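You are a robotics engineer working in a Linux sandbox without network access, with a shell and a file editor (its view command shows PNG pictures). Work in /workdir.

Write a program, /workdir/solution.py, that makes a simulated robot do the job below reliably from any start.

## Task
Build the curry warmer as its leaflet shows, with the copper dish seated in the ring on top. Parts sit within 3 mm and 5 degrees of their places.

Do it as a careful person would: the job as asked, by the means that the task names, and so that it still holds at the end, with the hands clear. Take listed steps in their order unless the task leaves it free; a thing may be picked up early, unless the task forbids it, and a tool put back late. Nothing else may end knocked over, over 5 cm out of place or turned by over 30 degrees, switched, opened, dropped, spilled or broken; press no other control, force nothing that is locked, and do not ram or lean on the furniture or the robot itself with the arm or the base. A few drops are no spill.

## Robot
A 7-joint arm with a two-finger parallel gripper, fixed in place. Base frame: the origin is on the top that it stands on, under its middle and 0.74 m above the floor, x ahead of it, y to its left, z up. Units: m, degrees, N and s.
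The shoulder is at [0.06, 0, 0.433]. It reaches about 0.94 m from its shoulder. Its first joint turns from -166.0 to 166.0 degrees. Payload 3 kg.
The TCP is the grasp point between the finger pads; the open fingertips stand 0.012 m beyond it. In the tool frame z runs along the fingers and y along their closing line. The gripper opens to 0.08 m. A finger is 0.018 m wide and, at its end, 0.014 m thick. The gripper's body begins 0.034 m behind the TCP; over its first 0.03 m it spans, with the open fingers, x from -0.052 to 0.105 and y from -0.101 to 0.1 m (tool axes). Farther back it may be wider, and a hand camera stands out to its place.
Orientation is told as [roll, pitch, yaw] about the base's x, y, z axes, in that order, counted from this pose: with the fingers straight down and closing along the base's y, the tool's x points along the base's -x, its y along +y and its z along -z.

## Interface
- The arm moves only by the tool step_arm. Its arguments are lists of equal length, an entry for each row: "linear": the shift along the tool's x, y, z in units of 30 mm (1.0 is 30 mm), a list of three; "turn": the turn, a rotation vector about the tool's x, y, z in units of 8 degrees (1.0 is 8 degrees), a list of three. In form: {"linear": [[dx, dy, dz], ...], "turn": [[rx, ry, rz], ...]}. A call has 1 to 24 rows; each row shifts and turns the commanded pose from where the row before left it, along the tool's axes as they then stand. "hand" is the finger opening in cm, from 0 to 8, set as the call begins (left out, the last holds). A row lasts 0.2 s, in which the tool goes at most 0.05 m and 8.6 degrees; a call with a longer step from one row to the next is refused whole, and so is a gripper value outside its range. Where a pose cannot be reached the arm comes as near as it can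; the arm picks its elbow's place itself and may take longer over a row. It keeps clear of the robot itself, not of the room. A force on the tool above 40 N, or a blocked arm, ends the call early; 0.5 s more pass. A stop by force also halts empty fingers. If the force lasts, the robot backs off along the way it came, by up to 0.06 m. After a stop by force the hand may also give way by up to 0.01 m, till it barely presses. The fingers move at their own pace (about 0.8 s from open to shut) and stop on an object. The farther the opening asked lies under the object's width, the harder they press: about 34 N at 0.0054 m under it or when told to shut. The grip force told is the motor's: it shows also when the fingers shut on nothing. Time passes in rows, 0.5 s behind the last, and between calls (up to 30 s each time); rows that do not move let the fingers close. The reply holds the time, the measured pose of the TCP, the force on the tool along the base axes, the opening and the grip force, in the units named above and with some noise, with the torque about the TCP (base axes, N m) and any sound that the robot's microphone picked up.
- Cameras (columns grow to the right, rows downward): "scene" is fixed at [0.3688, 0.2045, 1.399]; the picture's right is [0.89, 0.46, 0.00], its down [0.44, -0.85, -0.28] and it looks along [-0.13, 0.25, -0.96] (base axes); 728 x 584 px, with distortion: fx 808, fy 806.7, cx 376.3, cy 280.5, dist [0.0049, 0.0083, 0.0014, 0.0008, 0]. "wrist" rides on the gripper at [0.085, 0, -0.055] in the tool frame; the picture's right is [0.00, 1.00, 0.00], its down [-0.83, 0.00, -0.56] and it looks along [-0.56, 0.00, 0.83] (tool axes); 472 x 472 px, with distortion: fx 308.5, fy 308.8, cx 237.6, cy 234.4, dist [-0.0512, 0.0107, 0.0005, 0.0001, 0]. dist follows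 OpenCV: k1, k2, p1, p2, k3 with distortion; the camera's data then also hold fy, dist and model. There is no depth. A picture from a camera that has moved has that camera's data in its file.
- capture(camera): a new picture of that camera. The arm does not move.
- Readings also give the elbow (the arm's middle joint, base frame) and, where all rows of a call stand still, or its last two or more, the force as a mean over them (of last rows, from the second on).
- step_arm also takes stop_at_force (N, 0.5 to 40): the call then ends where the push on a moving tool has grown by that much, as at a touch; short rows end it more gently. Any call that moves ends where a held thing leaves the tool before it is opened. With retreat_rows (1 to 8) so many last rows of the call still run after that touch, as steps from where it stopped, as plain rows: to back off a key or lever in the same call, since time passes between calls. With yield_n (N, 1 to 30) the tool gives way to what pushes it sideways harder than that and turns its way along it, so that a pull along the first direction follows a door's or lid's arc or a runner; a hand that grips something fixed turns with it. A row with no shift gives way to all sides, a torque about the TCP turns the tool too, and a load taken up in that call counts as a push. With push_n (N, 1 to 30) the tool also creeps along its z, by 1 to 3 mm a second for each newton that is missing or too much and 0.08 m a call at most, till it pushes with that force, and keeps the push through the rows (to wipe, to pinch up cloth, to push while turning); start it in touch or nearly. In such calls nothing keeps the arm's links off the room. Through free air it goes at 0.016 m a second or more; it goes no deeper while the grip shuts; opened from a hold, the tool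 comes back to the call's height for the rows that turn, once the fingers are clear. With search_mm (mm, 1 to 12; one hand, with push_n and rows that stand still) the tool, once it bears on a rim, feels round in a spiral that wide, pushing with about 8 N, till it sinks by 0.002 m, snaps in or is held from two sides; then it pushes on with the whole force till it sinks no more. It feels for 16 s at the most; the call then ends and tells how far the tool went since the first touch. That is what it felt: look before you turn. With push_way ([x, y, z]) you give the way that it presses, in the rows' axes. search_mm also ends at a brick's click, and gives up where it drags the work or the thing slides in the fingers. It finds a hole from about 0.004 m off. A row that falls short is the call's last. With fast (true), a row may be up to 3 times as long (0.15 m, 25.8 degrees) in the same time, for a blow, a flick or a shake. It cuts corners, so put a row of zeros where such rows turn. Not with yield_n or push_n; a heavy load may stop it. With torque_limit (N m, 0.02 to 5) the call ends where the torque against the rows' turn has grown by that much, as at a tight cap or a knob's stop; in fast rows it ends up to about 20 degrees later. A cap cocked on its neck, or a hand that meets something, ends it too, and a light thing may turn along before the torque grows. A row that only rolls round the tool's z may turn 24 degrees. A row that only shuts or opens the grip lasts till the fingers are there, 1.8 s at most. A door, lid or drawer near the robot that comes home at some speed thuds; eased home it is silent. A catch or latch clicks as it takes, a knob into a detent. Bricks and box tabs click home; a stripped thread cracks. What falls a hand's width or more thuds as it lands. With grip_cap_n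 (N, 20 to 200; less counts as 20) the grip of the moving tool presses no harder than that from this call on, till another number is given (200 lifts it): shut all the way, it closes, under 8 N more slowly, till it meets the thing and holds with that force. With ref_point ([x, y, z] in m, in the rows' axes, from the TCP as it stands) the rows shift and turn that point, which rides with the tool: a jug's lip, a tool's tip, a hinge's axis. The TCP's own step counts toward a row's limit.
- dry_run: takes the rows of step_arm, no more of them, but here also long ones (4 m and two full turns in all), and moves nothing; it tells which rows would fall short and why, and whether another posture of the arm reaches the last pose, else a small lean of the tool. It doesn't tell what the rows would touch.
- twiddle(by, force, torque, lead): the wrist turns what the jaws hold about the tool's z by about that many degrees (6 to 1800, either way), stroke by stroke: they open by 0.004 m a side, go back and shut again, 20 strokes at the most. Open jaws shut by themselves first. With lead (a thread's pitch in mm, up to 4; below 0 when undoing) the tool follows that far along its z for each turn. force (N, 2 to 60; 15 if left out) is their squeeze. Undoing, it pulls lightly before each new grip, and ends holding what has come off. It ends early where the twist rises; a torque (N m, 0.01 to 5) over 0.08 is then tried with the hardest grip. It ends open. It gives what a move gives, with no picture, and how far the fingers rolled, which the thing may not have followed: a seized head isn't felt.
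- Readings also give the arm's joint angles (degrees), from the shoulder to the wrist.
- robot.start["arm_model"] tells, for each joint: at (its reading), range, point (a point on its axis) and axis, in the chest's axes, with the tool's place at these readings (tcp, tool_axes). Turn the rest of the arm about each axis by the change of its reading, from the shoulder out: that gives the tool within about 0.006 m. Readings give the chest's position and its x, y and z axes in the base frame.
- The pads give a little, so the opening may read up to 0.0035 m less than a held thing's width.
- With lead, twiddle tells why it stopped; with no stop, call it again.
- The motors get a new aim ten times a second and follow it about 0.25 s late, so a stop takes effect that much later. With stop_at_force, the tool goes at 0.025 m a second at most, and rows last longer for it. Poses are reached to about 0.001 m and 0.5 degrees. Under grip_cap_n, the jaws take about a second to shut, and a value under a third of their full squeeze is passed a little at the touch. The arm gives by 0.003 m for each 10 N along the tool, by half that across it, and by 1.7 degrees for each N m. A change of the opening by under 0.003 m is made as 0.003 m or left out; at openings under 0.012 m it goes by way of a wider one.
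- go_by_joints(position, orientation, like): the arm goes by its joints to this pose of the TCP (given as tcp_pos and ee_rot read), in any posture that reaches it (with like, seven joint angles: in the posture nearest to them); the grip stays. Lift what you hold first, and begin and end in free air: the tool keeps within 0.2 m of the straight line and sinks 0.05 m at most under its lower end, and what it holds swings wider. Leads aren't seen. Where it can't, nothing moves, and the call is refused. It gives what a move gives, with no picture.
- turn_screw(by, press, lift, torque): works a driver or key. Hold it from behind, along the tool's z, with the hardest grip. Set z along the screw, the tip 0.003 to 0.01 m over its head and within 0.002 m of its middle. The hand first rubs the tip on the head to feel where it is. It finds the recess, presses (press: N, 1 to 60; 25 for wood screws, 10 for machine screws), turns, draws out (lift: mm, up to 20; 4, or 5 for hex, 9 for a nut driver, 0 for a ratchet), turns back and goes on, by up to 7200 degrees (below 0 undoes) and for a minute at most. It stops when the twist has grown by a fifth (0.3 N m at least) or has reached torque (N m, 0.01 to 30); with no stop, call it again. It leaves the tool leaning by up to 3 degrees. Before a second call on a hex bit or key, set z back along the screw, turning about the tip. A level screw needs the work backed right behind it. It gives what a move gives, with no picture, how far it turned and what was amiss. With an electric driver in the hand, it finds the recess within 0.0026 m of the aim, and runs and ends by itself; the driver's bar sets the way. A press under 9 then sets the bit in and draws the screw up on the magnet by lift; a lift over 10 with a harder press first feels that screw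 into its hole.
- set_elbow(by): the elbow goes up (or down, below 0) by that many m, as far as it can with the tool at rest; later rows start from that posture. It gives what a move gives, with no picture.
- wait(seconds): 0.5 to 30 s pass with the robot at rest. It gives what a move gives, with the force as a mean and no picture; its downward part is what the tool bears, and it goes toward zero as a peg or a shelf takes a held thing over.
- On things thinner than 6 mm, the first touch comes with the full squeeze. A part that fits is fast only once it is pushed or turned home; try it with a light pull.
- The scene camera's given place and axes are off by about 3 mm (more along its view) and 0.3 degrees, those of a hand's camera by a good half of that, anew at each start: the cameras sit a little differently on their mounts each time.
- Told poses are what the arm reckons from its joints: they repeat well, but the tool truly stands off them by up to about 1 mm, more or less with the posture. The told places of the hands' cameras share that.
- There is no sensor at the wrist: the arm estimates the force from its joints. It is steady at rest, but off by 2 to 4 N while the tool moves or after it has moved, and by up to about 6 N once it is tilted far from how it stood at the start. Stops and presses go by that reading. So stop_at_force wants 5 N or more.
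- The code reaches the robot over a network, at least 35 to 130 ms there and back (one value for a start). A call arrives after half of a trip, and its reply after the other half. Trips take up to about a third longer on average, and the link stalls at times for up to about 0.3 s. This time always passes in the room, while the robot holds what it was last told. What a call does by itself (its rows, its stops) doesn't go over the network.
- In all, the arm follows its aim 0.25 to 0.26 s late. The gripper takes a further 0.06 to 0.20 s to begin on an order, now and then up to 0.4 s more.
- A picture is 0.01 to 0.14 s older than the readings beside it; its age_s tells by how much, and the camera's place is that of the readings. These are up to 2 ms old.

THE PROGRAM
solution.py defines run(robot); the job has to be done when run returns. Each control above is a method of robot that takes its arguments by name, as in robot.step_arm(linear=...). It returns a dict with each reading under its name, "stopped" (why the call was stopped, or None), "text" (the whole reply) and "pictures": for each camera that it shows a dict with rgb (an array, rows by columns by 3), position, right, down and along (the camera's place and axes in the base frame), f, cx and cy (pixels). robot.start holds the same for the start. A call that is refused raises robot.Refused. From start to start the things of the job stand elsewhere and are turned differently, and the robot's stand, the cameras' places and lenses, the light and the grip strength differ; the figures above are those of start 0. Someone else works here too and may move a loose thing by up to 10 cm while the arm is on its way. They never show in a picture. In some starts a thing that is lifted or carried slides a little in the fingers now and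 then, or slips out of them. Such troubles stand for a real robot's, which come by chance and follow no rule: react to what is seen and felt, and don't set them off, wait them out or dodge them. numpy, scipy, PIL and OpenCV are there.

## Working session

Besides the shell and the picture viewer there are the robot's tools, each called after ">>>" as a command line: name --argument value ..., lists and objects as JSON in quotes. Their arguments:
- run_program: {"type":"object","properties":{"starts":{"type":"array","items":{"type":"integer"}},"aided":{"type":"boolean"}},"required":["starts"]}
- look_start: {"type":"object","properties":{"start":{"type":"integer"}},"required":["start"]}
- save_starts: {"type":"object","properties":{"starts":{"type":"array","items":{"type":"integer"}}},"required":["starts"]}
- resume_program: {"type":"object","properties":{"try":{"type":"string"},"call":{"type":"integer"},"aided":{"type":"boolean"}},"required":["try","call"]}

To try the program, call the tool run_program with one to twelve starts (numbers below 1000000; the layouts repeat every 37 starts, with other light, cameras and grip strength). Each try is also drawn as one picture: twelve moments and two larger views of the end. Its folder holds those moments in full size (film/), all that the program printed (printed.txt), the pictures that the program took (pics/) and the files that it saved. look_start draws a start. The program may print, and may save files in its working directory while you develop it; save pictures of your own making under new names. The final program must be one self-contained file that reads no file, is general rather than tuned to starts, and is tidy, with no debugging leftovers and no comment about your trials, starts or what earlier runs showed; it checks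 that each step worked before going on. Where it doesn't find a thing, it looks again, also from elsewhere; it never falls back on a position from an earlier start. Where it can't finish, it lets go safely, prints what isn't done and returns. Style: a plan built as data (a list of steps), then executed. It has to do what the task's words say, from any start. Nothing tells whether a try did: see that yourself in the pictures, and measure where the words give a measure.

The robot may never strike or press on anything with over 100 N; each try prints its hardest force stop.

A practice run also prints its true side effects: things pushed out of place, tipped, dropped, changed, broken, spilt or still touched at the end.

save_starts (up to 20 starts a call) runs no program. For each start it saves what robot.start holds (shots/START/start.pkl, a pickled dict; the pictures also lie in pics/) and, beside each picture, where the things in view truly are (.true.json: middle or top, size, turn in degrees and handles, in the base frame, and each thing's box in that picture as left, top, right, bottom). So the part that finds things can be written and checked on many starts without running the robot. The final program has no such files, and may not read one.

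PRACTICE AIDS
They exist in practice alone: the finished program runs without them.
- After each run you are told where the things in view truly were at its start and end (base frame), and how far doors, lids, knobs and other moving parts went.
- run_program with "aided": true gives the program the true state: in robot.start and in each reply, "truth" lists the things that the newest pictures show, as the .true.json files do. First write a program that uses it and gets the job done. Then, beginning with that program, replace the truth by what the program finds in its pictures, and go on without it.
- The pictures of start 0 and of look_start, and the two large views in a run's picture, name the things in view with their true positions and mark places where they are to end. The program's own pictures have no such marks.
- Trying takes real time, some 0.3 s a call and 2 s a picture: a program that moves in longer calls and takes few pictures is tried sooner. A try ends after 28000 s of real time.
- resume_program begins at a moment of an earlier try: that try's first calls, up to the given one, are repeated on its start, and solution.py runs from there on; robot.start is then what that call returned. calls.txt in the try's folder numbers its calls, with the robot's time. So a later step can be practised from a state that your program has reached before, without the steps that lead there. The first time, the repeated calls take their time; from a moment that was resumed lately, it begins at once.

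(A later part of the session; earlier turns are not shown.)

```bash
cd /workdir && sed -n 520,1040p solution.py
```

```text
    if part.kind == "post":
        options = [(tool_pose((0, 0, z), yaw, pitch), leaning(pitch) + 30 * (0.015 - z))
                   for yaw in yaws for z in (0.015, 0.005) for pitch in POST_PITCHES]
    elif part.kind == "tealight":
        options = [(pose(yaw=yaw) @ raised(tool, 0.007 + tip_depth(tool)), leaning(pitch) + 100 * short)
                   for pitch, short in [(-15, 0), (0, 0), (15, 0), (30, 0), (45, 0), (53, 0), (53, 0.006)]
                   for tool in [tool_pose((short, 0, 0), 0, pitch)] for yaw in yaws]
    elif part.kind == "ring":
        options = [(pose(yaw=place) @ tool_pose((0, HOLE_CIRCLE, z), yaw, pitch),
                    pitch / 40 + abs(wrapped(place, 90)) / 200 + 60 * z)
                   for place in range(0, 360, 15) for yaw in (0, 180) for pitch in (0, 15, 30) for z in (0.002, 0.013)]
    elif part.kind == "holder":
        options = [(tool_pose((x, 0, 0.018), yaw, pitch), leaning(pitch) + 5 * abs(x))
                   for x in np.linspace(-0.066, 0.066, 7) for yaw in (0, 180) for pitch in (0, 15, 30, 45)]
    else:
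        options = [(pose(yaw=side + place) @ tool_pose((0, 0.0718, 0.042), 0, 0, -14) @ pose(yaw=yaw, pitch=pitch),
                    abs(place) / 200 + pitch / 30)
                   for side in (0, 180) for place in range(-48, 49, 16) for yaw in (0, 180) for pitch in (0, 20)]
    return [Grasp(grip, grip, cost, kind.width, kind.width + kind.spare) for grip, cost in options]


def fallen_post_grasps(post):
    """Across the post, squarely or askew, or else from end to end."""
    kind = KINDS["post"]
    for end, yaw, z, pitch in product((0, 180), (0, 180), (0.015, 0.004), POST_PITCHES):
        tool = post.pose @ pose(roll=end) @ tool_pose((0, 0, z), yaw, pitch)
        if tilt_of(post.pose) > 65:
            tool = raised(tool, tip_depth(tool) - POST_R + 0.0015)
        for skew in (0, -20, 20, -40, 40) if tool[2, 2] < -0.3 else ():
            aim = pose(tool[:3, 3], skew) @ shifted(tool, -tool[:3, 3])
            yield Grasp(inv(post.pose) @ aim, inv(post.pose) @ tool, leaning(pitch) + 30 * (0.015 - z) + abs(skew) / 15,
                        kind.width, 0.024 + 0.00045 * abs(skew))
    for yaw, off, pitch in product((-90, 90), (-0.004, 0, 0.004), (-15, 0, 15, 30)):
        level = raised(tool_pose((off, 0, 0), 0, pitch), tip_depth(tool_pose((0, 0, 0), 0, pitch)) - POST_R + 0.0015)
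        grip = pose(pitch=-90) @ pose(yaw=yaw) @ level
        yield Grasp(grip, grip, 1 + leaning(pitch) + 100 * abs(off), 2 * PEG_END, 0.08)


def seats(step, base):
    """All poses in which the part of this step is seated."""
    ends = (0, 180) if step.kind == "post" else (0,)
    return base.pose @ np.array([pose(step.seat, yaw, 0, end) for yaw in range(0, 360, KINDS[step.kind].symmetry)
                                 for end in ends])


class Mover:
    """Picks tool poses and ways that suit the arm and keep it, and the part that it holds, clear of the things."""

    def __init__(self, arm, things):
        self.arm, self.things = arm, things
        self.kinematics = Kinematics(arm.robot.start)
        self.failed = []  # tool poses that have led to trouble

    def load(self):
        """Points of the held part, or else of the fingers, in the tool's axes."""
        held = self.arm.held
        return placed(inv(self.arm.grip), CLOUDS[held.kind]) if held else finger_points(self.arm.opening)

    def room(self, tools):
        things = other_than(self.things, self.arm.held)
        return np.minimum(hand_room(things, tools, self.arm.opening),
                          distance_to(things, placed(tools, self.load())).min(axis=-1))

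    def rate(self, tools, opening, part=None, support=None, tops=None):
        """Cost of each tool pose with the straight way from its top pose, and the postures at the top."""
        things = other_than(self.things, part, self.arm.held)
        tops = overhead(tools) if tops is None else tops
        cost, postures = np.zeros(len(tools)), np.zeros((len(tools), 7))
        for share in (0, 0.25, 0.6, 1):
            left = np.isfinite(cost)
            way, openings = (tools + share * (tops - tools))[left], np.broadcast_to(opening, left.shape)[left]
            near_robot = crowding(0.001 + 0.5 * hand_room(of_kind(things, "robot"), way, openings))
            cost[left] = np.maximum(cost[left], crowding(hand_room(things, way, openings, support)) + near_robot)
        left = np.isfinite(cost)
        if left.any():
            top_joints, top_strain = self.kinematics.postures(tops[left])
            joints, reached = self.kinematics.solve(tools[left], top_joints)
            room = np.minimum(self.kinematics.link_room(things, joints), self.kinematics.link_room(things, top_joints))
            strain = np.maximum(top_strain, self.kinematics.strain(joints))
            cost[left] += np.where(reached, strain, np.inf) + crowding(room)
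            postures[left] = top_joints
        return cost, postures

    def effort(self, joints):
        return np.abs(joints - self.arm.joints).max(axis=1) / 180

    def like_failed(self, tools):
        return sum(2 * ramp(norm((tools - tool) * (1, 1, 1, 3), axis=(1, 2)), 0.45, 0) for tool in self.failed)

    def best_grasps(self, part, goals, support):
        """Grasps, with postures over them, in which the part can be both taken and brought to one of the goals."""
        options = grasps(part)
        tools, grips = part.pose @ [grasp.aim for grasp in options], np.array([grasp.grip for grasp in options])
        cost, joints = self.rate(tools, [grasp.opening for grasp in options], part)
        cost, counted = cost + [grasp.cost for grasp in options], np.zeros(len(tools), bool)
        while np.isfinite(cost).any():
            best = np.argmin(cost + self.like_failed(tools) - 0.2 * counted)
            if counted[best]:
                cost[best] = np.inf
                yield options[best], joints[best]
            else:
                telling = grips[:, 2:3] if part.kind in ("tealight", "post") else grips
                alike = norm(telling - telling[best], axis=(1, 2)) < 1e-4
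                ends, opening = goals @ grips[best], options[best].width + KINDS[part.kind].spare
                cost[alike] += np.min(self.rate(ends, opening, part, support)[0] + self.like_failed(ends))
                counted |= alike

    def swing_is_clear(self, start, end):
        joints = np.linspace(start, end, 20)
        tools = self.kinematics.forward(joints)[0]
        room = np.minimum(self.room(tools), self.kinematics.link_room(other_than(self.things, self.arm.held), joints))
        lowest = placed(tools, np.vstack([HAND_BODY, self.load()]))[..., 2].min(axis=1)
        stray = norm(tools[:, :3, 3] - np.linspace(tools[0, :3, 3], tools[-1, :3, 3], 20), axis=1)
        return (room.min() > min(0.025, room[0] - 0.002, room[-1] - 0.002) and stray.max() < 0.17
                and lowest.min() > min(OVER_ALL, lowest[0], lowest[-1]) - 0.012
                and tools[:, 2, 3].min() > tools[[0, -1], 2, 3].min() - 0.04)

    def come_round_mast(self):
        """If the forearm is behind the mast, backs it out and brings it over the shoulder to the front."""
        elbow, wrist = self.kinematics.forward(self.arm.joints[None])[1][0, [3, 5], :2]
        if bearing(self.arm.pose) > 90 and np.linalg.det([wrist - elbow, MAST - elbow]) < 0.06 * norm(wrist - elbow):
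            for tool, joints in zip(self.kinematics.forward(ROUND_MAST)[0], ROUND_MAST):
                with suppress(NoWay):
                    self.arm.swing(tool, joints)

    def travel(self, goal, joints):
        """Swings the hand to the goal, into the given posture; over the top where the direct way is not clear."""
        here = self.arm.pose
        toward = (bearing(here) + bearing(goal)) / 2
        crest = pose((*SHOULDER, 0), toward) @ tool_pose((0.4, 0, 0.34), -(self.arm.joints[6] + joints[6]) / 2)
        stops = np.array([raised(here, 0.08), crest, raised(goal, 0.08), goal])
        seeds = np.array([self.arm.joints, self.kinematics.postures(crest[None])[0][0], joints, joints])
        postures, reached = self.kinematics.solve(stops, seeds)
        for route in ([3], [0, 3], [2, 3], [0, 2, 3], [1, 3], [0, 1, 3], [1, 2, 3], [0, 1, 2, 3]):
            legs = [self.arm.joints, *postures[route]]
            if reached[route].all() and all(map(self.swing_is_clear, legs, legs[1:])):
                for stop in route:
                    self.arm.swing(stops[stop], postures[stop])
                return
        raise NoWay("there is no clear way for the hand")

    def look_out(self, toward, pitch=22):
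        """Goes high up, with the wrist camera over the table at this bearing."""
        goal = pose((*SHOULDER, 0), toward) @ tool_pose((0.36, 0, 0.42), 0, pitch)
        self.travel(goal, self.kinematics.postures(goal[None])[0][0])

    def view(self, thing, distance, unlike):
        """Aims the wrist camera at the thing, from another side than the given pictures do."""
        point = placed(thing.pose, CLOUDS[thing.kind]).mean(axis=0)
        tools = np.array([tool_pose(point, yaw, pitch) for yaw in range(0, 360, 20) for pitch in VIEW_PITCHES])
        sights = tools[:, :3, :3] @ CAMERA_ALONG
        tools = overhead(shifted(tools, -distance * sights - tools[:, :3, :3] @ CAMERA_AT), 0)
        tools = raised(tools, np.maximum(OVER_ALL - placed(tools, self.load())[..., 2].min(axis=1), 0))
        cost, joints = self.rate(tools, WIDEST, tops=tools)
        cost += 0.5 * self.effort(joints) + 4 * np.abs(sights[:, 2] + 0.85) + crowding(self.room(tools) / 2)
        cost += 10 * np.maximum(norm(placed(tools, [(0, 0, -0.2)])[:, 0, :2] - point[:2], axis=1) - 0.12, 0)
        rays = point + np.linspace(0.1, 1, 24)[:, None, None] * (placed(tools, [CAMERA_AT])[:, 0] - point)
        cost += 4 * ramp(distance_to(other_than(self.things, thing, self.arm.held), rays).min(axis=0), 0.015, 0)
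        for picture in unlike:
            cost += 3 * ramp(sights @ (point - picture.frame[:3, 3]) / norm(point - picture.frame[:3, 3]), 0.65, 1)
        for i in ranked(cost, 12):
            with suppress(NoWay):
                return self.travel(tools[i], joints[i])
        raise NoWay("there is no place to look from")

    def arc(self, start, goal, spin):
        """Tool poses from start to goal that sweep round the robot while the hand turns by `spin`."""
        reach = [norm(frame[:2, 3] - SHOULDER) for frame in (start, goal)]
        unspun = pose(yaw=-spin) @ goal
        count = int(max(aside(start, goal) / 0.025, abs(spin) / 12, norm(turn_between(start, unspun)) / 12)) + 3
        tools = []
        for share in np.linspace(0, 1, min(count, 18)):
            tool = pose(yaw=share * spin) @ blend(start, unspun, share)
            toward = np.interp(share, (0, 1), (bearing(start), bearing(goal)))
            tool[:2, 3] = SHOULDER + circle(np.interp(share, (0, 1), reach), 0, 1, toward)[0, :2]
            tools.append(tool)
        return np.array(tools)

    def carrying_way(self, start, goal, joints):
        """A way to over the goal that keeps the held part low, but clear of all things; empty if there is none."""
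        expected = bearing(goal) - bearing(start) - joints[6] + self.arm.joints[6]
        tools = self.arc(start, goal, expected + wrapped(yaw_of(goal) - yaw_of(start) - expected))
        tools = raised(tools, CARRY_HEIGHT - placed(tools, np.vstack([self.load(), HAND_BODY]))[..., 2].min(axis=1))
        for _ in range(40):
            low = np.minimum(self.room(tools), self.room(raised(tools, -0.009))) < 0.02
            if not low.any():
                tools[:, 2, 3] = ndimage.maximum_filter1d(tools[:, 2, 3], 3)
                return list(tools)
            tools = raised(tools, 0.005 * low)
        return []

    def carry(self, goals, support):
        """Brings the held part over the best of the goals, which are poses of the part, and returns that one."""
        here, tools = self.arm.pose, goals @ self.arm.grip
        cost, joints = self.rate(tools, self.arm.opening + KINDS[self.arm.held.kind].spare, support=support)
        order = ranked(cost + self.like_failed(tools) + 0.4 * self.effort(joints), 8)
        side_steps = shifted(np.tile(here, (4, 16, 1, 1)), [circle(far, 0, 16) for far in (0.01, 0.02, 0.035, 0.05)])
        side_step = side_steps[-1, np.argmax(self.room(side_steps).min(axis=0) + 0.3 * hand_room(
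            of_kind(self.things, "robot"), side_steps[-1], self.arm.opening))]
        for start, i in product((here, side_step), order):
            way = self.carrying_way(start, tools[i], joints[i])
            if way and self.arm.reaches([start, *way, tools[i]]):
                self.arm.follow([start, *way], 0.02)
                return goals[i]
        for start, i in product((here, side_step), order):
            way = [start, overhead(start, 0.1)]
            if self.arm.reaches(way):
                self.arm.follow(way, 0.02)
                with suppress(NoWay):
                    self.travel(overhead(tools[i], 0.1), joints[i])
                    if self.arm.reaches([tools[i]]):
                        return goals[i]
                break
        raise NoWay("there is no way to carry the part")


# ---------------------------------------------------------------- pictures

class Camera:
    """What has been learnt about a camera: how it sits on its mount, and the table's colour in it."""

    def __init__(self):
        self.mount = np.eye(4)
        self.wood, self.wood_share = None, 0.0

    def tones(self, rgb):
        """Brightness, redness and yellowness of each pixel, as logarithms relative to the table's wood."""
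        red, green, blue = cv2.split(np.log(cv2.GaussianBlur(rgb.astype(np.float32), (0, 0), 0.8) + 4))
        tones = np.dstack([(red + green) / 2, red - green, green - blue])
        light, redness, yellowness = cv2.split(tones)
        wooden = (redness > 0) & (yellowness > np.maximum(redness, 0.25)) & (yellowness < 0.8) & (light > np.log(50))
        if self.wood is None or wooden.mean() > self.wood_share:
            self.wood_share = 1.0 if wooden.mean() > 0.3 else wooden.mean()
            self.wood = np.median(tones[wooden] if wooden.any() else tones.reshape(-1, 3), axis=0)
        return cv2.split(tones - self.wood)


class Picture:
    """One picture with its geometry, its maps of the parts' colours and its edges."""

    def __init__(self, shot, camera, tool, opening):
        self.camera, self.rgb = camera, np.asarray(shot["rgb"])
        self.fingers = [Thing("finger", tool @ pose(yaw=yaw) @ pose((0, opening / 2, 0))) for yaw in (0, 180)]
        self.told = pose(shot["position"])
        self.told[:3, :3] = Rotation.from_matrix(np.transpose([shot["right"], shot["down"], shot["along"]])).as_matrix()
        self.focal, self.middle = (shot["f"], shot.get("fy", shot["f"])), (shot["cx"], shot["cy"])
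        self.distortion = [float(k) for k in shot.get("dist", np.zeros(5))]
        self.clear = np.ones(self.rgb.shape[:2], np.float32)
< truncated lines 249-262 >
...= [cv2.Sobel(shades, -1, *order, scale=1 / 8) / level for order in ((1, 0), (0, 1))]

    @property
    def frame(self):
        return self.told @ self.camera.mount

    def project(self, points):
        """Pixels of the points; those behind the camera land far outside the picture."""
        frame = self.frame.astype(points.dtype)
        right, down, ahead = np.moveaxis((points - frame[:3, 3]) @ frame[:3, :3], -1, 0)
        x, y = right / np.maximum(ahead, 1e-3), down / np.maximum(ahead, 1e-3)
        k1, k2, p1, p2, k3 = self.distortion
        r2 = np.minimum(x * x + y * y, 2)
        radial = 1 + r2 * (k1 + r2 * (k2 + r2 * k3)) + 2 * np.clip(p1 * y + p2 * x, -0.1, 0.1)
        return np.stack([(x * radial + p2 * r2) * self.focal[0] + self.middle[0],
                         (y * radial + p1 * r2) * self.focal[1] + self.middle[1]], axis=-1)

    def without(self, clouds):
        """The map of usable pixels, less those that the convex hull of each cloud of points covers."""
        clear = self.clear.copy()
        for cloud in clouds:
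            cloud = cloud[placed(inv(self.frame), cloud)[:, 2] > 0.01]
            if len(cloud):
                hull = cv2.convexHull(np.round(self.project(cloud)).astype(np.int32))
                cv2.fillConvexPoly(clear, hull, 0)
                cv2.polylines(clear, [hull], True, 0, 5)
        return clear

    def beside(self, things):
        """The map of pixels that show neither the arm nor one of the things."""
        return self.without(placed(thing.pose, CLOUDS[thing.kind]) for thing in [*things, *self.fingers])

    def across(self, points, tangents):
        """Pixels of edge points, and the unit normals of the edges there."""
        pixels = self.project(points)
        along = self.project(points + 1e-4 * tangents) - pixels
        return pixels, along[..., ::-1] * (1, -1) / (norm(along, axis=-1, keepdims=True) + 1e-12)

    def contrast(self, pixels, normals):
        """How much more the picture changes along the normals than across them."""
        by_x, by_y = (sampled(slope, pixels) for slope in self.slopes)
        x, y = normals[..., :1], normals[..., 1:]
        return np.maximum(norm(by_x * x + by_y * y, axis=-1) - norm(by_x * y - by_y * x, axis=-1), 0)


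def sampled(image, pixels):
    """Values of an image at an array of pixels; zero outside it."""
    flat = pixels.reshape(-1, 2).astype(np.float32)
    padded = np.resize(flat, (len(flat) // 1000 + 1, 1000, 2))
    values = cv2.remap(image, np.clip(padded, -9, 9999), None, cv2.INTER_LINEAR)
    return values.reshape(-1, *image.shape[2:])[:len(flat)].reshape(pixels.shape[:-1] + image.shape[2:])


# ---------------------------------------------------------------- how the things look

@dataclass(frozen=True)
class Look:
    patches: list      # (colour, weight, points): where a colour is expected or, with a weight below 0, is not
    rims: list = ()    # (radius, middle, number of points) of each circular edge
    lines: list = ()   # (start, end) of each straight edge
    bulge: tuple = ()  # (radius, height) of the rims among which the outer contour runs
    rods: list = ()    # (radius, start, end) of each cylinder whose sides show as edges
    marks: tuple = ()  # a patch that tells how the thing is turned about its axis
    grid: float = 0.01


def on_face(xs, ys):
    return placed(LEAFLET_FACE, list(product(xs, ys, [0])))


HANDLES = [(0.0034, np.multiply(start, (side, 1, 1)), np.multiply(end, (side, 1, 1)))
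           for side in (1, -1) for start, end in [((0.081, 0.021, 0.0485), (0.094, 0.0187, 0.0547)),
                                                  ((0.081, -0.021, 0.0485), (0.094, -0.0187, 0.0547)),
                                                  ((0.099, -0.011, 0.0573), (0.099, 0.011, 0.0573))]]
LOOKS = {
    "base": Look([("grey", 0.5, np.vstack([circle(0.072, BASE_H, 16), circle(0.052, BASE_H, 8)])),
                  ("dark", 0.5, circle(0.06, BASE_H, 12)), ("grey", -1, circle(0.096, 0.009, 16))],
                 [(HOLE_R, hole + (BASE_H - 0.0015) * UP, 12) for hole in HOLES]
                 + [(RECESS_R, (x, 0, BASE_H - 0.0015), 20) for x in (RECESS_X, -RECESS_X)],
                 bulge=((BASE_R, 0), (BASE_R, BASE_H - BEVEL), (BASE_R - BEVEL, BASE_H))),
    "tealight": Look([("wax", 1, np.vstack([circle(0.013, TEALIGHT_H, 10), circle(0.006, TEALIGHT_H, 4)])),
                      ("wax", -1.5, circle(0.028, TEALIGHT_H, 16))],
                     [(WAX_R, (0, 0, TEALIGHT_H), 40)], grid=0.005),
    "post": Look([("brass", 1, lattice((0, 0, -0.026), (0, 0, 0.026), 0.006)),
                  ("brass", -0.7, np.vstack([circle(0.016, z, 6, 1000 * z) for z in (-0.02, 0, 0.02)])),
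                  ("brass", -0.3, np.array([(0, 0, -0.047), (0, 0, 0.047)]))],
                 [(radius, (0, 0, end * z), count) for end in (1, -1) for radius, z, count in
                  [(POST_R, POST_HALF, 24), (PEG_R, PEG_END - CHAMFER, 10), (PEG_R - CHAMFER, PEG_END, 10)]],
                 rods=[(POST_R, -0.027 * UP, 0.027 * UP)], grid=0.005),
    "ring": Look([("grey", 1, circle(0.064, RING_H, 20)), ("grey", -0.6, circle(0.038, RING_H, 12)),
                  ("grey", -0.6, circle(0.09, RING_H, 16))],
                 [rim for cut in (0, CHAMFER) for up in [(RING_H - CHAMFER + cut) * UP] for rim in
                  [(RING_R - cut, up, 72), (RING_BORE + cut, up, 60),
                   *[(HOLE_R + cut, hole + up, 12) for hole in HOLES]]],
                 grid=0.008),
    "dish": Look([("grey", 1, np.vstack([circle(0.063, DISH_H, 16), circle(0.03, DISH_H, 8)])),
                  ("dark", -0.4, circle(0.05, DISH_H, 12)), ("grey", -0.8, circle(0.088, DISH_H, 16))],
                 [(DISH_R, (0, 0, DISH_H), 90), (DISH_R - 0.0024, (0, 0, DISH_H), 90), (0.0558, (0, 0, 0.0093), 60)],
                 rods=HANDLES, marks=("brass", 1, np.vstack([np.linspace(*ends, 4) for _, *ends in HANDLES]))),
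    "rest": Look([], lines=[((side * x, -0.072, REST_H), (side * x, 0.072, REST_H)) for side in (1, -1) for x in RAIL]),
    "leaflet": Look([("paper", 0.3, on_face(np.linspace(-0.19, 0.19, 12), (0.012,))),
                     ("paper", 0.3, on_face((-0.2, 0.2), (0.03, 0.08, 0.13, 0.18, 0.23))),
                     ("wood", -1, on_face(np.linspace(-0.16, 0.16, 5), (0.03, 0.12, 0.22))),
                     ("wood", 0.4, lattice((-0.19, -0.02, 0), (0.19, -0.02, 0), 0.04)),
                     ("paper", -0.4, on_face((-0.228, 0.228), (0.01, 0.04, 0.08, 0.13)))], grid=0.015),
}
LOOKS["row"] = Look(
    [(colour, weight, np.vstack([points + place for place in HOLDER_PLACES]))
     for colour, weight, points in LOOKS["post"].patches],
    [(radius, np.add(middle, place), count) for radius, middle, count in LOOKS["post"].rims for place in HOLDER_PLACES],
    rods=[(radius, start + place, end + place) for radius, start, end in LOOKS["post"].rods for place in HOLDER_PLACES],
    grid=0.005)


def main_colour(kind):
    return LOOKS[kind].patches[0][0] if kind in LOOKS and LOOKS[kind].patches else None


def colour_score(patches, poses, pictures, clear, least_shown=0.8):
    """How well the colours agree with a thing at each of the poses: about 1 at best, less where little of it shows."""
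    score = 0
    for colour, weight, points in patches:
        spots = placed(poses.astype(np.float32), points.astype(np.float32))
        sums = sum(sampled(np.dstack([picture.colours[colour] * usable, usable]), picture.project(spots))
                   for picture, usable in zip(pictures, clear))
        found, shown = np.moveaxis((sums / np.maximum(sums[..., 1:], 1)).mean(axis=-2), -1, 0)
        score = score + weight * found / np.maximum(shown, least_shown)
    return score


def likely_poses(kind, stances, middle, reach, pictures, known):
    """Poses, among the stances at all places within reach of the middle, that suit the colours; the best first."""
    look = LOOKS[kind]
    clear = [picture.beside(known) for picture in pictures]
    steps = np.arange(-reach, reach, look.grid)
    places = np.stack(np.meshgrid(steps, steps, [0]), axis=-1).reshape(-1, 3)
    places = places[norm(places, axis=1) < reach] + (*middle[:2], 0)
    places = places[distance_to(of_kind(known, "robot", "leaflet"), places + 0.01 * UP) > 0]
    colour, _, points = look.patches[0]
    glance, poses = [(colour, 1, points[1::len(points) // 3])], []
    for stance in stances:
        spread = shifted(np.tile(stance, (len(places), 1, 1)), places)
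        poses.append(spread[colour_score(glance, spread, pictures, clear, 0.3) > 0.3])
    poses = np.concatenate(poses)
    scores = colour_score(look.patches, poses, pictures, clear)
    while scores.max(initial=0) > 0.25:
        best = poses[scores.argmax()]
        yield best, scores.max()
        scores[norm(poses[:, :3, 3] - best[:3, 3], axis=1) < 4 * look.grid] = 0


def edges(kind, eye):
    """Points on a thing's edges, with their tangents, as seen from an eye; all in the thing's frame."""
    look = LOOKS[kind]
    points = [circle(radius, 0, count) + middle for radius, middle, count in look.rims]
    tangents = [circle(1, 0, count, 90) for _, _, count in look.rims]
    for start, end in look.lines:
        points.append(np.linspace(start, end, 30))
        tangents.append(np.tile(np.subtract(end, start) / norm(np.subtract(end, start)), (30, 1)))
    if look.bulge:
        rims = np.array([circle(radius, z, 120) for radius, z in look.bulge])
        shadows = eye + (rims - eye) * eye[2] / (eye[2] - rims[..., 2:])
        points.append(rims[np.sum(shadows * circle(1, 0, 120), axis=-1).argmax(axis=0), np.arange(120)])
        tangents.append(circle(1, 0, 120, 90))
    for radius, start, end in look.rods:
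        axis, count = (end - start) / norm(end - start), int(norm(end - start) / 0.0027)
        beside = np.cross(axis, eye - start)
        far = norm(beside)
        for side in (1, -1) if far > 2 * radius else ():
            outward = radius * np.cross(beside, axis) + side * np.sqrt(far ** 2 - radius ** 2) * beside
            points.append(np.linspace(start, end, count) + radius * outward / far ** 2)
            tangents.append(np.tile(axis, (count, 1)))
    return np.vstack(points), np.vstack(tangents)


def visible_edges(thing, picture, others):
    """The edges that neither the thing itself nor the others hide in the picture."""
    eye = picture.frame[:3, 3]
    points, tangents = edges(thing.kind, placed(inv(thing.pose), [eye])[0])
    spots = placed(thing.pose, points)
    sights = (eye - spots) / norm(eye - spots, axis=1, keepdims=True)
    lengths = np.r_[0.0015, 0.003, 0.005:min(0.2, 0.7 * norm(eye - thing.pose[:3, 3])):0.004]
    rays = spots + lengths[:, None, None] * sights
    near = [other for other in [*others, *picture.fingers] if distance_to([other], rays[:, ::8]).min() < 0.03]
    shown = ((distance_to([thing], rays).min(axis=0) > -0.0002) & (distance_to(near, rays[2:]).min(axis=0) > 0.0005)
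             & (sampled(picture.clear, picture.project(spots)) > 0.99))
    return points[shown], tangents[shown]


def sharpness(contrast):
    return contrast / (contrast + 0.025)


def edge_score(poses, pictures, outlines):
    """The share of the outlines, one for each picture, that lies on edges for each of the poses."""
    found = []
    for picture, (points, tangents) in zip(pictures, outlines):
        pixels, normals = picture.across(placed(poses, points), tangents @ np.swapaxes(poses[..., :3, :3], -1, -2))
        contrasts = [picture.contrast(pixels + off * normals, normals) for off in (-1, 0, 1)]
        found.append(sharpness(np.max(contrasts, axis=0)))
    found = np.concatenate(found, axis=-1)
    return found.sum(axis=-1) / max(found.shape[-1], 20)


def nearest_edges(picture, pixels, normals, window):
    """How far along each normal the most likely edge lies, in pixels, and how sharp it is."""
    offsets = np.arange(-2 * window - 1, 2 * window + 1.1, 0.5)
    probes = pixels[:, None] + offsets[:, None] * normals[:, None]
    profile = ndimage.gaussian_filter1d(picture.contrast(probes, normals[:, None]), 1, axis=1)
    before, here, after = profile[:, :-2], profile[:, 1:-1], profile[:, 2:]
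    peaks = sharpness(here) * (here > before) * (here >= after) * (sampled(picture.clear, probes[:, 1:-1]) > 0.99)
    best = np.arange(len(pixels)), np.argmax(peaks ** 2 * np.exp(-0.5 * (offsets[1:-1] / window) ** 2), axis=1)
    between = 0.25 * (after - before)[best] / np.maximum((2 * here - before - after)[best], 1e-6)
    return offsets[1:-1][best[1]] + np.clip(between, -0.25, 0.25), peaks[best]


def motion(twist):
    frame = pose(twist[:3])
    frame[:3, :3] = Rotation.from_rotvec(twist[3:], degrees=True).as_matrix()
    return frame


def by_twist(frame, points, slopes):
    """Turns slopes by the points' positions into slopes by a shift and a turn in the frame's axes."""
    turning = np.radians(np.cross(points - frame[:3, 3], slopes))
    return np.hstack([slopes @ frame[:3, :3], turning @ frame[:3, :3]])


def fit(thing, pictures, others, freedom, about=None, reach=0.005, camera_freedom=(0,) * 6):
    """Moves the thing till its edges lie on those in the pictures, and returns its edge score.

    `freedom` tells by how much it may be off along and round the axes of `about` (its own, if None).
    With `camera_freedom`, the camera's place on its mount is fitted too.
    """
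    about = thing.pose if about is None else about
    scale, total = np.r_[freedom, camera_freedom], np.zeros(12)
    for turn, share in enumerate((1, 1, 0.7, 0.5, 0.35, 0.25, 0.15, 0.1, 0.1)):
        if turn % 4 == 0:
            outlines = [visible_edges(thing, picture, others) for picture in pictures]
        rows, misses = [np.eye(12)], [-total]
        for picture, (points, tangents) in zip(pictures, outlines):
            if len(points):
                points = placed(thing.pose, points)
                pixels, normals = picture.across(points, tangents @ thing.pose[:3, :3].T)
                nudged = picture.project(points + 1e-5 * np.eye(3)[:, None])
                slopes = np.sum((nudged - pixels) * normals, axis=-1).T / 1e-5
                window = max(1.2, share * reach * np.median(norm(slopes, axis=1)))
                miss, sharp = nearest_edges(picture, pixels, normals, window)
                weight = 0.5 * sharp / np.hypot(window, 1.5 * miss)
                rows.append(np.hstack([by_twist(about, points, slopes), -by_twist(picture.frame, points, slopes)])
                            * scale * weight[:, None])
                misses.append(miss * weight)
        change = np.linalg.lstsq(np.vstack(rows), np.concatenate(misses), rcond=None)[0]
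        total += change
        thing.pose = about @ motion((change * scale)[:6]) @ inv(about) @ thing.pose
        pictures[0].camera.mount = pictures[0].camera.mount @ motion((change * scale)[6:])
    return float(edge_score(thing.pose, pictures, outlines))


def turn_to_marks(thing, pictures):
```

```bash
cd /workdir && sed -n 1040,1560p solution.py
```

```text
def turn_to_marks(thing, pictures):
    """Turns the thing about its axis till its holes, recesses or handles lie where the pictures show them."""
    look = LOOKS[thing.kind]
    poses = thing.pose @ np.array([pose(yaw=yaw) for yaw in np.arange(-90, 90, 1.0)])
    if look.marks:
        scores = colour_score([look.marks], poses, pictures, [picture.clear for picture in pictures])
    else:
        scores = edge_score(poses, pictures, [edges(thing.kind, UP)] * len(pictures))
    thing.pose = poses[ndimage.gaussian_filter1d(scores, 2 if look.marks else 1, mode="wrap").argmax()]


def arm_clouds(kinematics, joints, tool):
    """Clouds of points whose hulls cover the hand and the arm's links."""
    joint_points = kinematics.forward(joints[None])[1][0]
    links = [(*SHOULDER, 0.16), *joint_points[[1, 3, 5]], *placed(tool, [(0, 0, -0.26), (0, 0, -0.14)])]
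    ball = np.vstack([circle(0.105, 0, 10), circle(0.06, 0.085, 6), circle(0.06, -0.085, 6)])
    return [placed(tool, HAND_BODY)] + [np.vstack([ball + a, ball + b]) for a, b in zip(links, links[1:])]


# ---------------------------------------------------------------- finding the things

def stances(heights, tilts=(0,), radius=0.0, yaws=(0,)):
    """Poses of a thing that lies flat at one of the heights, or leans on something with its lowest edge there."""
    return [pose((0, 0, height + radius * np.sin(np.radians(tilt))), yaw, tilt)
            for height in heights for tilt in tilts for yaw in (range(0, 360, 45) if tilt else yaws)]


AS_LAID_OUT = {
    "leaflet": stances([0], yaws=range(0, 360, 4)),
    "base": stances([0]),
    "ring": stances([REST_H]),
    "dish": stances([0]),
    "tealight": stances([0]),
    "row": stances([0], yaws=range(0, 180, 4)),
}
ANYHOW = {
    **AS_LAID_OUT,
    "tealight": stances([0, 0.007, 0.014, 0.021, 0.03]) + stances([0], [35], TEALIGHT_R),
    "post": stances([BASE_H + POST_HALF, PEG_END]) + [
        pose((0, 0, height), yaw, tilt)
        for height, tilt in [(POST_R, 90), (0.017, 70), (0.026, 90), (0.028, 50), (0.034, 70)]
        for yaw in range(0, 180 if tilt == 90 else 360, 15)],
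    "ring": stances([0, REST_H, 0.028, RING_SEAT, RING_SEAT + RING_H]) + stances([0], [10, 20, 32], RING_R),
    "dish": stances([0, 0.018, RING_SEAT, RING_SEAT + RING_H]) + stances([0, RING_SEAT], [12, 25], RING_BORE),
}
LEAST_COLOURS = {"base": 0.1, "ring": 0.1, "dish": 0.1, "tealight": 0.6, "post": 0.2, "row": 0.3}
LEAST_EDGES = {"base": 0.6, "ring": 0.62, "dish": 0.6, "tealight": 0.72, "post": 0.55, "row": 0.58}
VIEW_DISTANCE = {"base": 0.2, "ring": 0.21, "dish": 0.26, "tealight": 0.18, "post": 0.17, "row": 0.22}
FREE, LEVEL = (0.01, 0.01, 0.01, 10, 10, 5), (0.01, 0.01, 0.002, 0, 0, 5)
LYING, SLIGHT = (0, 0.01, 0.01, 5, 0, 0), (0.002, 0.002, 0.0005, 0, 0, 0.7)


def upright(frame):
    return pose(frame[:3, 3], yaw_of(frame))


def along_axis(frame):
    """A post's frame, turned about its axis till y is level, with z not pointing down."""
    x, y, z = frame[:3, 2] * (1 if frame[2, 2] >= 0 else -1)
    return pose(frame[:3, 3], np.degrees(np.arctan2(y, x)), np.degrees(np.arccos(min(z, 1))))


class Eyes:
    """Keeps the list of things in step with what the cameras show."""

    def __init__(self, arm, mover, things):
        self.arm, self.mover, self.things = arm, mover, things
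        self.cameras = {"scene": Camera(), "wrist": Camera()}
        scene = self.shoot("scene").frame
        middle = bearing(pose(scene[:3, 3] - scene[:3, 2] * scene[2, 3] / scene[2, 2]))
        self.lookouts = cycle([[(middle + turn, pitch) for turn in turns]
                               for turns, pitch in [((-30, 0, 30, 62), 22), ((72, 45, 15, -15, -48), 42)]])

    def shoot(self, camera="wrist"):
        self.arm.settle()
        shot = self.arm.robot.capture(camera=camera)["pictures"][camera]
        picture = Picture(shot, self.cameras[camera], self.arm.pose, self.arm.opening)
        if camera == "scene":
            picture.clear = picture.without(arm_clouds(self.mover.kinematics, self.arm.joints, self.arm.pose))
        return picture

    def overview(self):
        """Pictures of the whole table by both cameras in turn, from other places than the time before."""
        pictures = []
        for toward, pitch in next(self.lookouts):
            with suppress(NoWay):
                self.mover.look_out(toward, pitch)
            pictures += [self.shoot(), self.shoot("scene")]
        return pictures

    def close_ups(self, thing, count):
        pictures = []
        while len(pictures) < count:
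            self.mover.view(thing, VIEW_DISTANCE[thing.kind], pictures)
            pictures.append(self.shoot())
        return pictures

    def known(self, thing):
        """The things whose pixels say nothing about this one."""
        return [other for other in other_than(self.things, thing)
                if other.kind in ("robot", "leaflet", "dish") or other is self.arm.held
                or main_colour(other.kind) == main_colour(thing.kind)]

    def guesses(self, thing, ways, middle, reach, pictures, most):
        found = likely_poses(thing.kind, ways[thing.kind], middle, reach, pictures, self.known(thing))
        return [frame for frame, _ in islice(found, most)]

    def survey(self):
        """Finds all things, measures the cameras' mounts, and returns the base."""
        def shows_close_up(thing):
            return self.recognise(thing, self.close_ups(thing, 2))

        self.things[:] = of_kind(self.things, "robot")
        pictures = self.overview()
        self.spot("leaflet", pictures, lambda leaflet: distance_to([leaflet], np.r_[SHOULDER, 0.1]) > 0.3, 30)
        base = self.spot("base", pictures, lambda thing: self.calibrate(thing, pictures[1::2]))
        for kind in ("dish", "ring", "tealight", "tealight"):
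            self.spot(kind, pictures, lambda thing: self.refine(thing, pictures, LEVEL) > 0.05 or shows_close_up(thing))
        row = self.spot("row", pictures, shows_close_up)
        self.things.remove(row)
        self.things += [Thing("holder", row.pose), *[Thing("post", row.pose @ pose(at)) for at in HOLDER_PLACES]]
        self.things += [Thing("rest", raised(ring.pose, -ring.pose[2, 3])) for ring in of_kind(self.things, "ring")]
        self.orient_rest(pictures)
        return base

    def spot(self, kind, pictures, holds_true, most=4):
        """Adds a thing of this kind at the likeliest pose on the whole table that holds true."""
        thing = Thing(kind, pose())
        for thing.pose in self.guesses(thing, AS_LAID_OUT, SHOULDER, 0.95, pictures, most):
            with suppress(NoWay):
                if holds_true(thing):
                    self.things.append(thing)
                    return thing
        raise Trouble(f"the {kind} is not to be seen")

    def calibrate(self, base, scene_pictures):
        """Fits the base together with the wrist camera's mount, and then the scene camera's mount to the base."""
        pictures = self.close_ups(base, 3)
        on_table, mount = (0.01, 0.01, 0.0003, 0, 0, 5), (0.003, 0.003, 0.003, 0.1, 0.1, 0.1)
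        for base.pose in self.guesses(base, AS_LAID_OUT, base.pose[:3, 3], 0.04, pictures, 1):
            fit(base, pictures, self.things, on_table, reach=0.01, camera_freedom=mount)
        turn_to_marks(base, pictures)
        edge = fit(base, pictures, self.things, on_table, reach=0.003, camera_freedom=mount)
        if self.merit(base, pictures, edge) < 0.08:
            self.cameras["wrist"].mount = np.eye(4)
            return False
        fit(base, scene_pictures, self.things, np.zeros(6), reach=0.015, camera_freedom=(*mount[:3], 0.5, 0.5, 0.1))
        return True

    def orient_rest(self, pictures):
        """The ring's holes leave open which way the rails of its rest run; their edges tell."""
        for rest in of_kind(self.things, "rest"):
            both = [Thing("rest", rest.pose @ pose(yaw=turn)) for turn in (0, 90)]
            rest.pose = max(both, key=lambda trial: fit(trial, pictures, other_than(self.things, rest), SLIGHT)).pose

    def refine(self, thing, pictures, freedom):
        """Fits the thing to the pictures from a rough pose. Returns how well it then shows: above 0 is good."""
        others = other_than(self.things, thing)
        fit(thing, pictures, others, freedom, reach=0.8 * LOOKS[thing.kind].grid)
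        if thing.kind == "post":
            thing.pose = along_axis(thing.pose)
        if tilt_of(thing.pose) < {"post": 12, "tealight": 5}.get(thing.kind, 2.5):
            thing.pose, freedom = upright(thing.pose), LEVEL
        elif thing.kind == "post" and tilt_of(thing.pose) > 80 and thing.pose[2, 3] < POST_R + 0.004:
            thing.pose, freedom = pose((*thing.pose[:2, 3], POST_R), yaw_of(thing.pose), 90), LYING
        if thing.kind in ("base", "ring", "dish"):
            turn_to_marks(thing, pictures)
        return self.merit(thing, pictures, fit(thing, pictures, others, freedom, reach=0.003))

    def colours(self, thing, pictures):
        clear = [picture.beside(self.known(thing)) for picture in pictures]
        return float(colour_score(LOOKS[thing.kind].patches, thing.pose, pictures, clear))

    def merit(self, thing, pictures, edge):
        return edge - LEAST_EDGES[thing.kind] + min(self.colours(thing, pictures) - LEAST_COLOURS[thing.kind], 0)

    def recognise(self, thing, pictures):
        """Measures the thing in close-ups, at or near its last place. Returns whether it is there."""
        def results(guesses):
            for guess in guesses:
                for freedom in [LEVEL] * int(tilt_of(guess) < 2) + [FREE] * (thing.kind in KINDS):
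                    thing.pose = upright(guess) if freedom is LEVEL else guess
                    result = self.refine(thing, pictures, freedom), thing.pose
                    if all(apart(thing.pose, twin.pose) > 0.01 for twin in of_kind(self.known(thing), thing.kind)):
                        yield result

        before = thing.pose
        guesses = [before, *self.guesses(thing, ANYHOW, before[:3, 3], 0.06, pictures, 3)]
        merit, best = max([(-1, before), *results(guesses)], key=itemgetter(0))
        for far in (0.005, 0.003, 0.0015):
            if -0.17 < merit < 0.08:
                guesses = [shifted(best, shift) for shift in circle(far, 0, 8)]
                merit, best = max([(merit, best), *results(guesses)], key=itemgetter(0))
        thing.pose = best if merit > 0 else before
        return merit > 0

    def locate(self, thing):
        """Measures the thing from close by, after a search if it has left its place. Returns the close-ups."""
        before, tried = thing.pose, []
        for thing.pose in chain([before], self.search(thing)):
            if sum(apart(thing.pose, frame) < 0.02 for frame in tried) < 2:
                tried.append(thing.pose)
                with suppress(NoWay):
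                    pictures = self.close_ups(thing, 2 if len(tried) < 3 else 3)
                    if self.recognise(thing, pictures):
                        return pictures
            thing.pose = before
        raise Trouble(f"the {thing.kind} is not to be found")

    def search(self, thing):
        """Places where the thing may be, seen from over its last place first and from all round the table then."""
        middle = thing.pose[:3, 3]
        with suppress(NoWay):
            self.mover.view(thing, 0.4, [])
            yield from self.guesses(thing, ANYHOW, middle, 0.25, [self.shoot(), self.shoot("scene")], 2)
        yield from self.guesses(thing, ANYHOW, middle, 0.5, self.overview(), 5)

    def confirm(self, thing, pictures):
        """Corrects the thing's pose by pictures from close by. Returns False if they show it to be gone."""
        before, others = thing.pose, other_than(self.things, thing)
        if sum(len(visible_edges(thing, picture, others)[0]) for picture in pictures) < 25:
            return True
        edge = fit(thing, pictures, others, SLIGHT, about=upright(before), reach=0.003)
        if edge > LEAST_EDGES[thing.kind] - 0.1 and apart(before, thing.pose) < 0.005:
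            return True
        thing.pose = before
        return False

    def keep_track(self, loose):
        """Follows, by the scene camera, loose things that someone has moved."""
        picture = self.shoot("scene")
        for thing in of_kind(loose, "tealight", "ring", "dish"):
            bare = colour_score([("wood", 1, LOOKS[thing.kind].patches[0][2])], thing.pose, [picture], [picture.clear])
            if bare > 0.3:
                stance = shifted(thing.pose, (*-thing.pose[:2, 3], 0))
                found = likely_poses(thing.kind, [stance], thing.pose[:3, 3], 0.13, [picture], self.known(thing))
                for frame, score in islice(found, 1):
                    if score > 0.7:
                        thing.pose = frame

    def measure_grip(self, picture):
        """Finds how the part now sits between the fingers: it may have slid down, spun, and swung as well."""
        def best_of(frames, reach=0.0025):
            trials = [Thing(part.kind, frame) for frame in frames]
            merits = [fit(trial, [picture], [], KINDS[part.kind].play, about=tool, reach=reach)
                      - 2 * apart(trial.pose, part.pose) - 0.004 * norm(turn_between(trial.pose, part.pose))
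                      for trial in trials]
            return max(merits), trials[np.argmax(merits)].pose

        part, tool = self.arm.held, self.arm.pose
        wide = part.kind in ("ring", "dish")
        usual = [(yaw, 0, 0) for yaw in (range(-8, 9, 2) if wide else (0,))]
        unusual = [*usual, *product([0], range(-32, 33, 8), (0, -7, 7) if wide else (0,))]
        for swings, enough in (usual, LEAST_EDGES[part.kind] + 0.07), (unusual, 0.42):
            merit, best = best_of(tool @ pose((0, 0, 0), *swing) @ inv(tool) @ raised(part.pose, -slide)
                                  for swing in swings for slide in np.arange(-0.003, 0.04, 0.003))
            if part.kind == "ring":
                merit, best = best_of(blend(part.pose, best, share) @ pose(yaw=spin)
                                      for share in (0.5, 1) for spin in range(-16, 17, 2))
            if merit > enough:
                part.pose = best_of([best], 0.001)[1]
                self.arm.grip = inv(part.pose) @ tool
                return
        raise Trouble("the part cannot be made out between the fingers")


# ---------------------------------------------------------------- building

ATTEMPTS = 8
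NUDGES = np.vstack([np.zeros((2, 3)), circle(0.0014, 0, 5), circle(0.0028, 0, 7)])


class Builder:
    """Carries out the plan: each step is tried till its part is seen in its seat."""

    def __init__(self, robot):
        self.stand = Thing("robot", pose())
        self.things = [self.stand]
        self.arm = Arm(robot)
        self.mover = Mover(self.arm, self.things)
        self.eyes = Eyes(self.arm, self.mover, self.things)
        self.base = Thing("base", pose())
        self.plan = make_plan(self.base)
        self.table = None        # points that lie on the table for sure
        self.taken_from = None   # the pose that the held part had
        self.holder_home = None  # the pose in which the posts' holder was found
        self.seated = {}         # the part of each step that is done

    def build(self):
        try:
            self.persist("survey", self.survey)
            self.plan = make_plan(self.base)
            for step in self.plan:
                self.do(step)
            print("The curry warmer is built.")
        except Trouble as trouble:
            left = ", ".join(step.name for step in self.plan if step not in self.seated)
            print(f"Not done: {left} ({trouble}).")
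        with suppress(Trouble):
            self.mover.look_out(bearing(self.arm.pose))

    def persist(self, name, action, *arguments):
        """Runs the action, and after each trouble begins it anew with an empty hand."""
        for _ in range(ATTEMPTS):
            try:
                return action(*arguments)
            except Trouble as trouble:
                print(f"{name}: {trouble}")
                self.let_go()
        raise Trouble(f"{name} failed {ATTEMPTS} times")

    def survey(self):
        """Finds where all things stand, and from that where the table is."""
        self.arm.fingers(WIDEST)
        self.mover.come_round_mast()
        self.base = self.eyes.survey()
        self.holder_home = of_kind(self.things, "holder")[0].pose
        places = [thing.pose[:3, 3] * (1, 1, 0) for thing in other_than(self.things, self.stand)]
        self.table = np.vstack([np.linspace(a, b, 16) for a, b in combinations(places, 2)])

    def loose(self, *kinds):
        return of_kind(other_than(self.things, *self.seated.values()), *kinds)

    def do(self, step):
        """Seats the step's part; of several alike, the one farthest from the robot's stand."""
        if step.review:
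            for earlier in self.persist("review", self.doubtful_steps):
                self.install(earlier, self.seated.pop(earlier))
        self.install(step, max(self.loose(step.kind), key=lambda thing: distance_to([self.stand], thing.pose[:3, 3])))

    def doubtful_steps(self):
        """The steps that were done, but whose parts do not show in their seats now."""
        pictures = self.eyes.close_ups(self.base, 2)
        return [step for step, part in self.seated.items() if not self.eyes.confirm(part, pictures)]

    def install(self, step, part):
        self.mover.failed.clear()
        self.persist(step.name, self.fit_part, step, part)
        self.seated[step] = part

    def fit_part(self, step, part):
        """One attempt at a step: find the part, take it, set it in, let go, and look whether it sits."""
        self.eyes.keep_track(self.loose("tealight", "ring", "dish"))
        if self.is_seated(step, part):
            return
        try:
            self.pick_up(part, seats(step, self.base))
        except NoGrasp:
            self.make_room(part)
            self.eyes.locate(part)
            self.pick_up(part, seats(step, self.base))
        self.set_in(step)
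        self.release()
        if not self.is_seated(step, part):
            raise Trouble("the part does not sit in its place")

    def is_seated(self, step, part):
        """Finds the part, wherever it is, and tells whether that is in the step's seat."""
        pictures = self.eyes.locate(part)
        if aside(part.pose, self.base.pose) > BASE_R:
            return False
        self.watch_base(pictures)
        seat = self.nearest_seat(step, part)
        turned = norm(turn_between(seat, part.pose)) if part.kind in ("ring", "dish") else tilt_of(part.pose)
        return aside(seat, part.pose) < 0.0026 and -0.0028 < part.pose[2, 3] - seat[2, 3] < 0.0014 and turned < 3

    def nearest_seat(self, step, part):
        return min(seats(step, self.base), key=lambda seat: norm(turn_between(seat, part.pose)))

    def watch_base(self, pictures):
        """Finds the base again, with all that stands on it, if the pictures show that it has been moved."""
        if not self.eyes.confirm(self.base, pictures):
            before = self.base.pose
            self.arm.move(overhead(self.arm.pose, 0.08), 0.015)
            self.eyes.locate(self.base)
            self.base.pose = self.base.pose @ pose(yaw=180 * round((yaw_of(before) - yaw_of(self.base.pose)) / 180))
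            for thing in self.seated.values():
                thing.pose = self.base.pose @ inv(before) @ thing.pose

    # Taking a part

    def pick_up(self, part, goals):
        """Takes the part in a grasp that suits one of the goals, after a last look from just above it."""
        grasp = self.go_over(part, goals)
        self.arm.move(raised(part.pose @ grasp.aim, 0.045), 0.02)
        if not self.eyes.confirm(part, [self.eyes.shoot()]):
            raise Trouble("the part is no longer where it was seen")
        self.seize(part, grasp)
        self.arm.move(raised(self.arm.pose, 0.014), 0.004)

    def go_over(self, part, goals):
        """Brings the open fingers over the best grasp that the arm can reach, and returns that grasp."""
        for grasp, joints in islice(self.mover.best_grasps(part, goals, self.base), 30):
            tool = part.pose @ grasp.aim
            self.mover.failed.append(tool)
            with suppress(NoWay):
                self.mover.travel(overhead(tool), joints)
                self.arm.fingers(grasp.opening)
                if self.arm.reaches([tool]):
                    return grasp
        raise NoGrasp(f"the hand cannot get at the {part.kind}")

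    def seize(self, part, grasp):
        if self.arm.feel(raised(part.pose @ grasp.aim, 0.035), 10) or self.arm.feel(part.pose @ grasp.aim, 10):
            raise Trouble("the hand met something on its way down")
        self.taken_from = part.pose
        self.arm.take(part, grasp)
        self.mover.failed.pop()

    def make_room(self, part):
        """Moves a part that cannot be taken for its seat where it is; a post in the holder goes with that."""
        holder, = of_kind(self.things, "holder")
        places = placed(holder.pose, HOLDER_PLACES)
        offsets = {post: min(post.pose[:3, 3] - places, key=norm) for post in self.loose("post")}
        posts = [post for post, offset in offsets.items() if norm(offset) < 0.012]
        if part in posts:
            holder.pose = shifted(holder.pose, offsets[part] * (1, 1, 0))
            self.draw_holder(holder, posts, part)
        else:
            goals = self.free_poses(part)
            self.pick_up(part, goals)
            self.put_down(goals)

    def draw_holder(self, holder, posts, part):
        """Slides the holder a little way from its first place, so that the part gets clear of the robot's stand."""
        def gain(shift):
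            points = placed(self.holder_home, CLOUDS["holder"]) + shift
            room = distance_to(other_than(self.things, holder, *posts), points).min()
            return distance_to([self.stand], part.pose[:3, 3] + 0.03 * UP + shift) + 5 * min(room - 0.005, 0)

        before, goal = holder.pose, shifted(self.holder_home, max(circle(0.038, 0, 24), key=gain))
        self.seize(holder, self.go_over(holder, goal[None]))
        self.arm.feel(goal @ self.arm.grip, KINDS["holder"].push)
        for post in posts:
            post.pose = holder.pose @ inv(before) @ post.pose
        self.release()

    def free_poses(self, part):
        """Poses in which the part lies where the table has most room."""
        others, places = other_than(self.things, part), []
        room = np.minimum(distance_to(others, self.table) + 0.04, distance_to(others, self.table + 0.08 * UP))
        for i in ranked(-room, np.sum(room > room.max() - 0.02)):
            if len(places) < 4 and all(norm(self.table[i] - place) > 0.04 for place in places):
                places.append(self.table[i])
        lying = pose(POST_R * UP, pitch=90) if part.kind == "post" else pose()
        return np.array([pose(place, yaw) @ lying for place in places for yaw in range(0, 360, 15)])

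    # Setting it down

    def set_in(self, step):
        """Lowers the held part into its seat by feel; where it catches, lifts it and tries a little aside."""
        kind = KINDS[step.kind]
        for nudge in NUDGES:
            tool = shifted(self.line_up(step) @ self.arm.grip, nudge)
            self.arm.feel(raised(tool, kind.entry + 0.003), kind.push)
            self.arm.feel(raised(tool, kind.gap), kind.push, 0.0015)
            short = self.arm.pose[2, 3] - tool[2, 3]
            if short < 0.0028:
                return
            self.arm.move(raised(self.arm.pose, 0.012), 0.004)
            if short > kind.entry + 0.004:
                self.mover.failed.append(tool)
                self.mover.carry(seats(step, self.base), self.base)
        raise Trouble("the part does not go into its seat")

    def line_up(self, step):
        """Brings the held part close over its seat, measures both there, and returns the seat."""
        part, height = self.arm.held, KINDS[step.kind].entry + 0.012
        for _ in range(ATTEMPTS):
            seat = self.nearest_seat(step, part)
            if aside(seat, part.pose) > 0.005 or norm(turn_between(seat, part.pose)) > 6:
                self.mover.carry(seats(step, self.base), self.base)
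            else:
                self.arm.feel(raised(seat @ self.arm.grip, height))
            picture = self.eyes.shoot()
            self.eyes.measure_grip(picture)
            self.watch_base([picture])
            seat = self.nearest_seat(step, part)
            if apart(raised(seat, height), part.pose) < 0.003:
                return seat
        raise Trouble("the part does not stay over its seat")

    def put_down(self, goals):
        """Sets the held part down at one of the goals, by feel."""
        goal = self.mover.carry(goals, None)
        with suppress(Trouble):
            self.eyes.measure_grip(self.eyes.shoot())
        if not self.arm.feel(raised(goal @ self.arm.grip, 0.008)):
            self.arm.feel(raised(goal @ self.arm.grip, -0.0005), pace=0.001)
        self.release()

    def release(self):
        spare = KINDS[self.arm.held.kind].spare if self.arm.held else 0.008
        self.arm.fingers(min(self.arm.opening + spare, WIDEST))
        self.arm.move(overhead(self.arm.pose), 0.015)
        self.arm.fingers(WIDEST)

    def let_go(self):
        """Puts a held part down, if need be where it is, and leaves the open hand over all things."""
        with suppress(Trouble):
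            if self.arm.held:
                part = self.arm.held
                return self.put_down(self.free_poses(part) if part.kind == "post" else self.taken_from[None])
        with suppress(Trouble):
            if self.arm.held:
                self.arm.feel(raised(self.arm.pose, -placed(self.arm.pose, self.mover.load())[:, 2].min()), pace=0.002)
        with suppress(Trouble):
            self.release()


def run(robot):
    Builder(robot).build()
```

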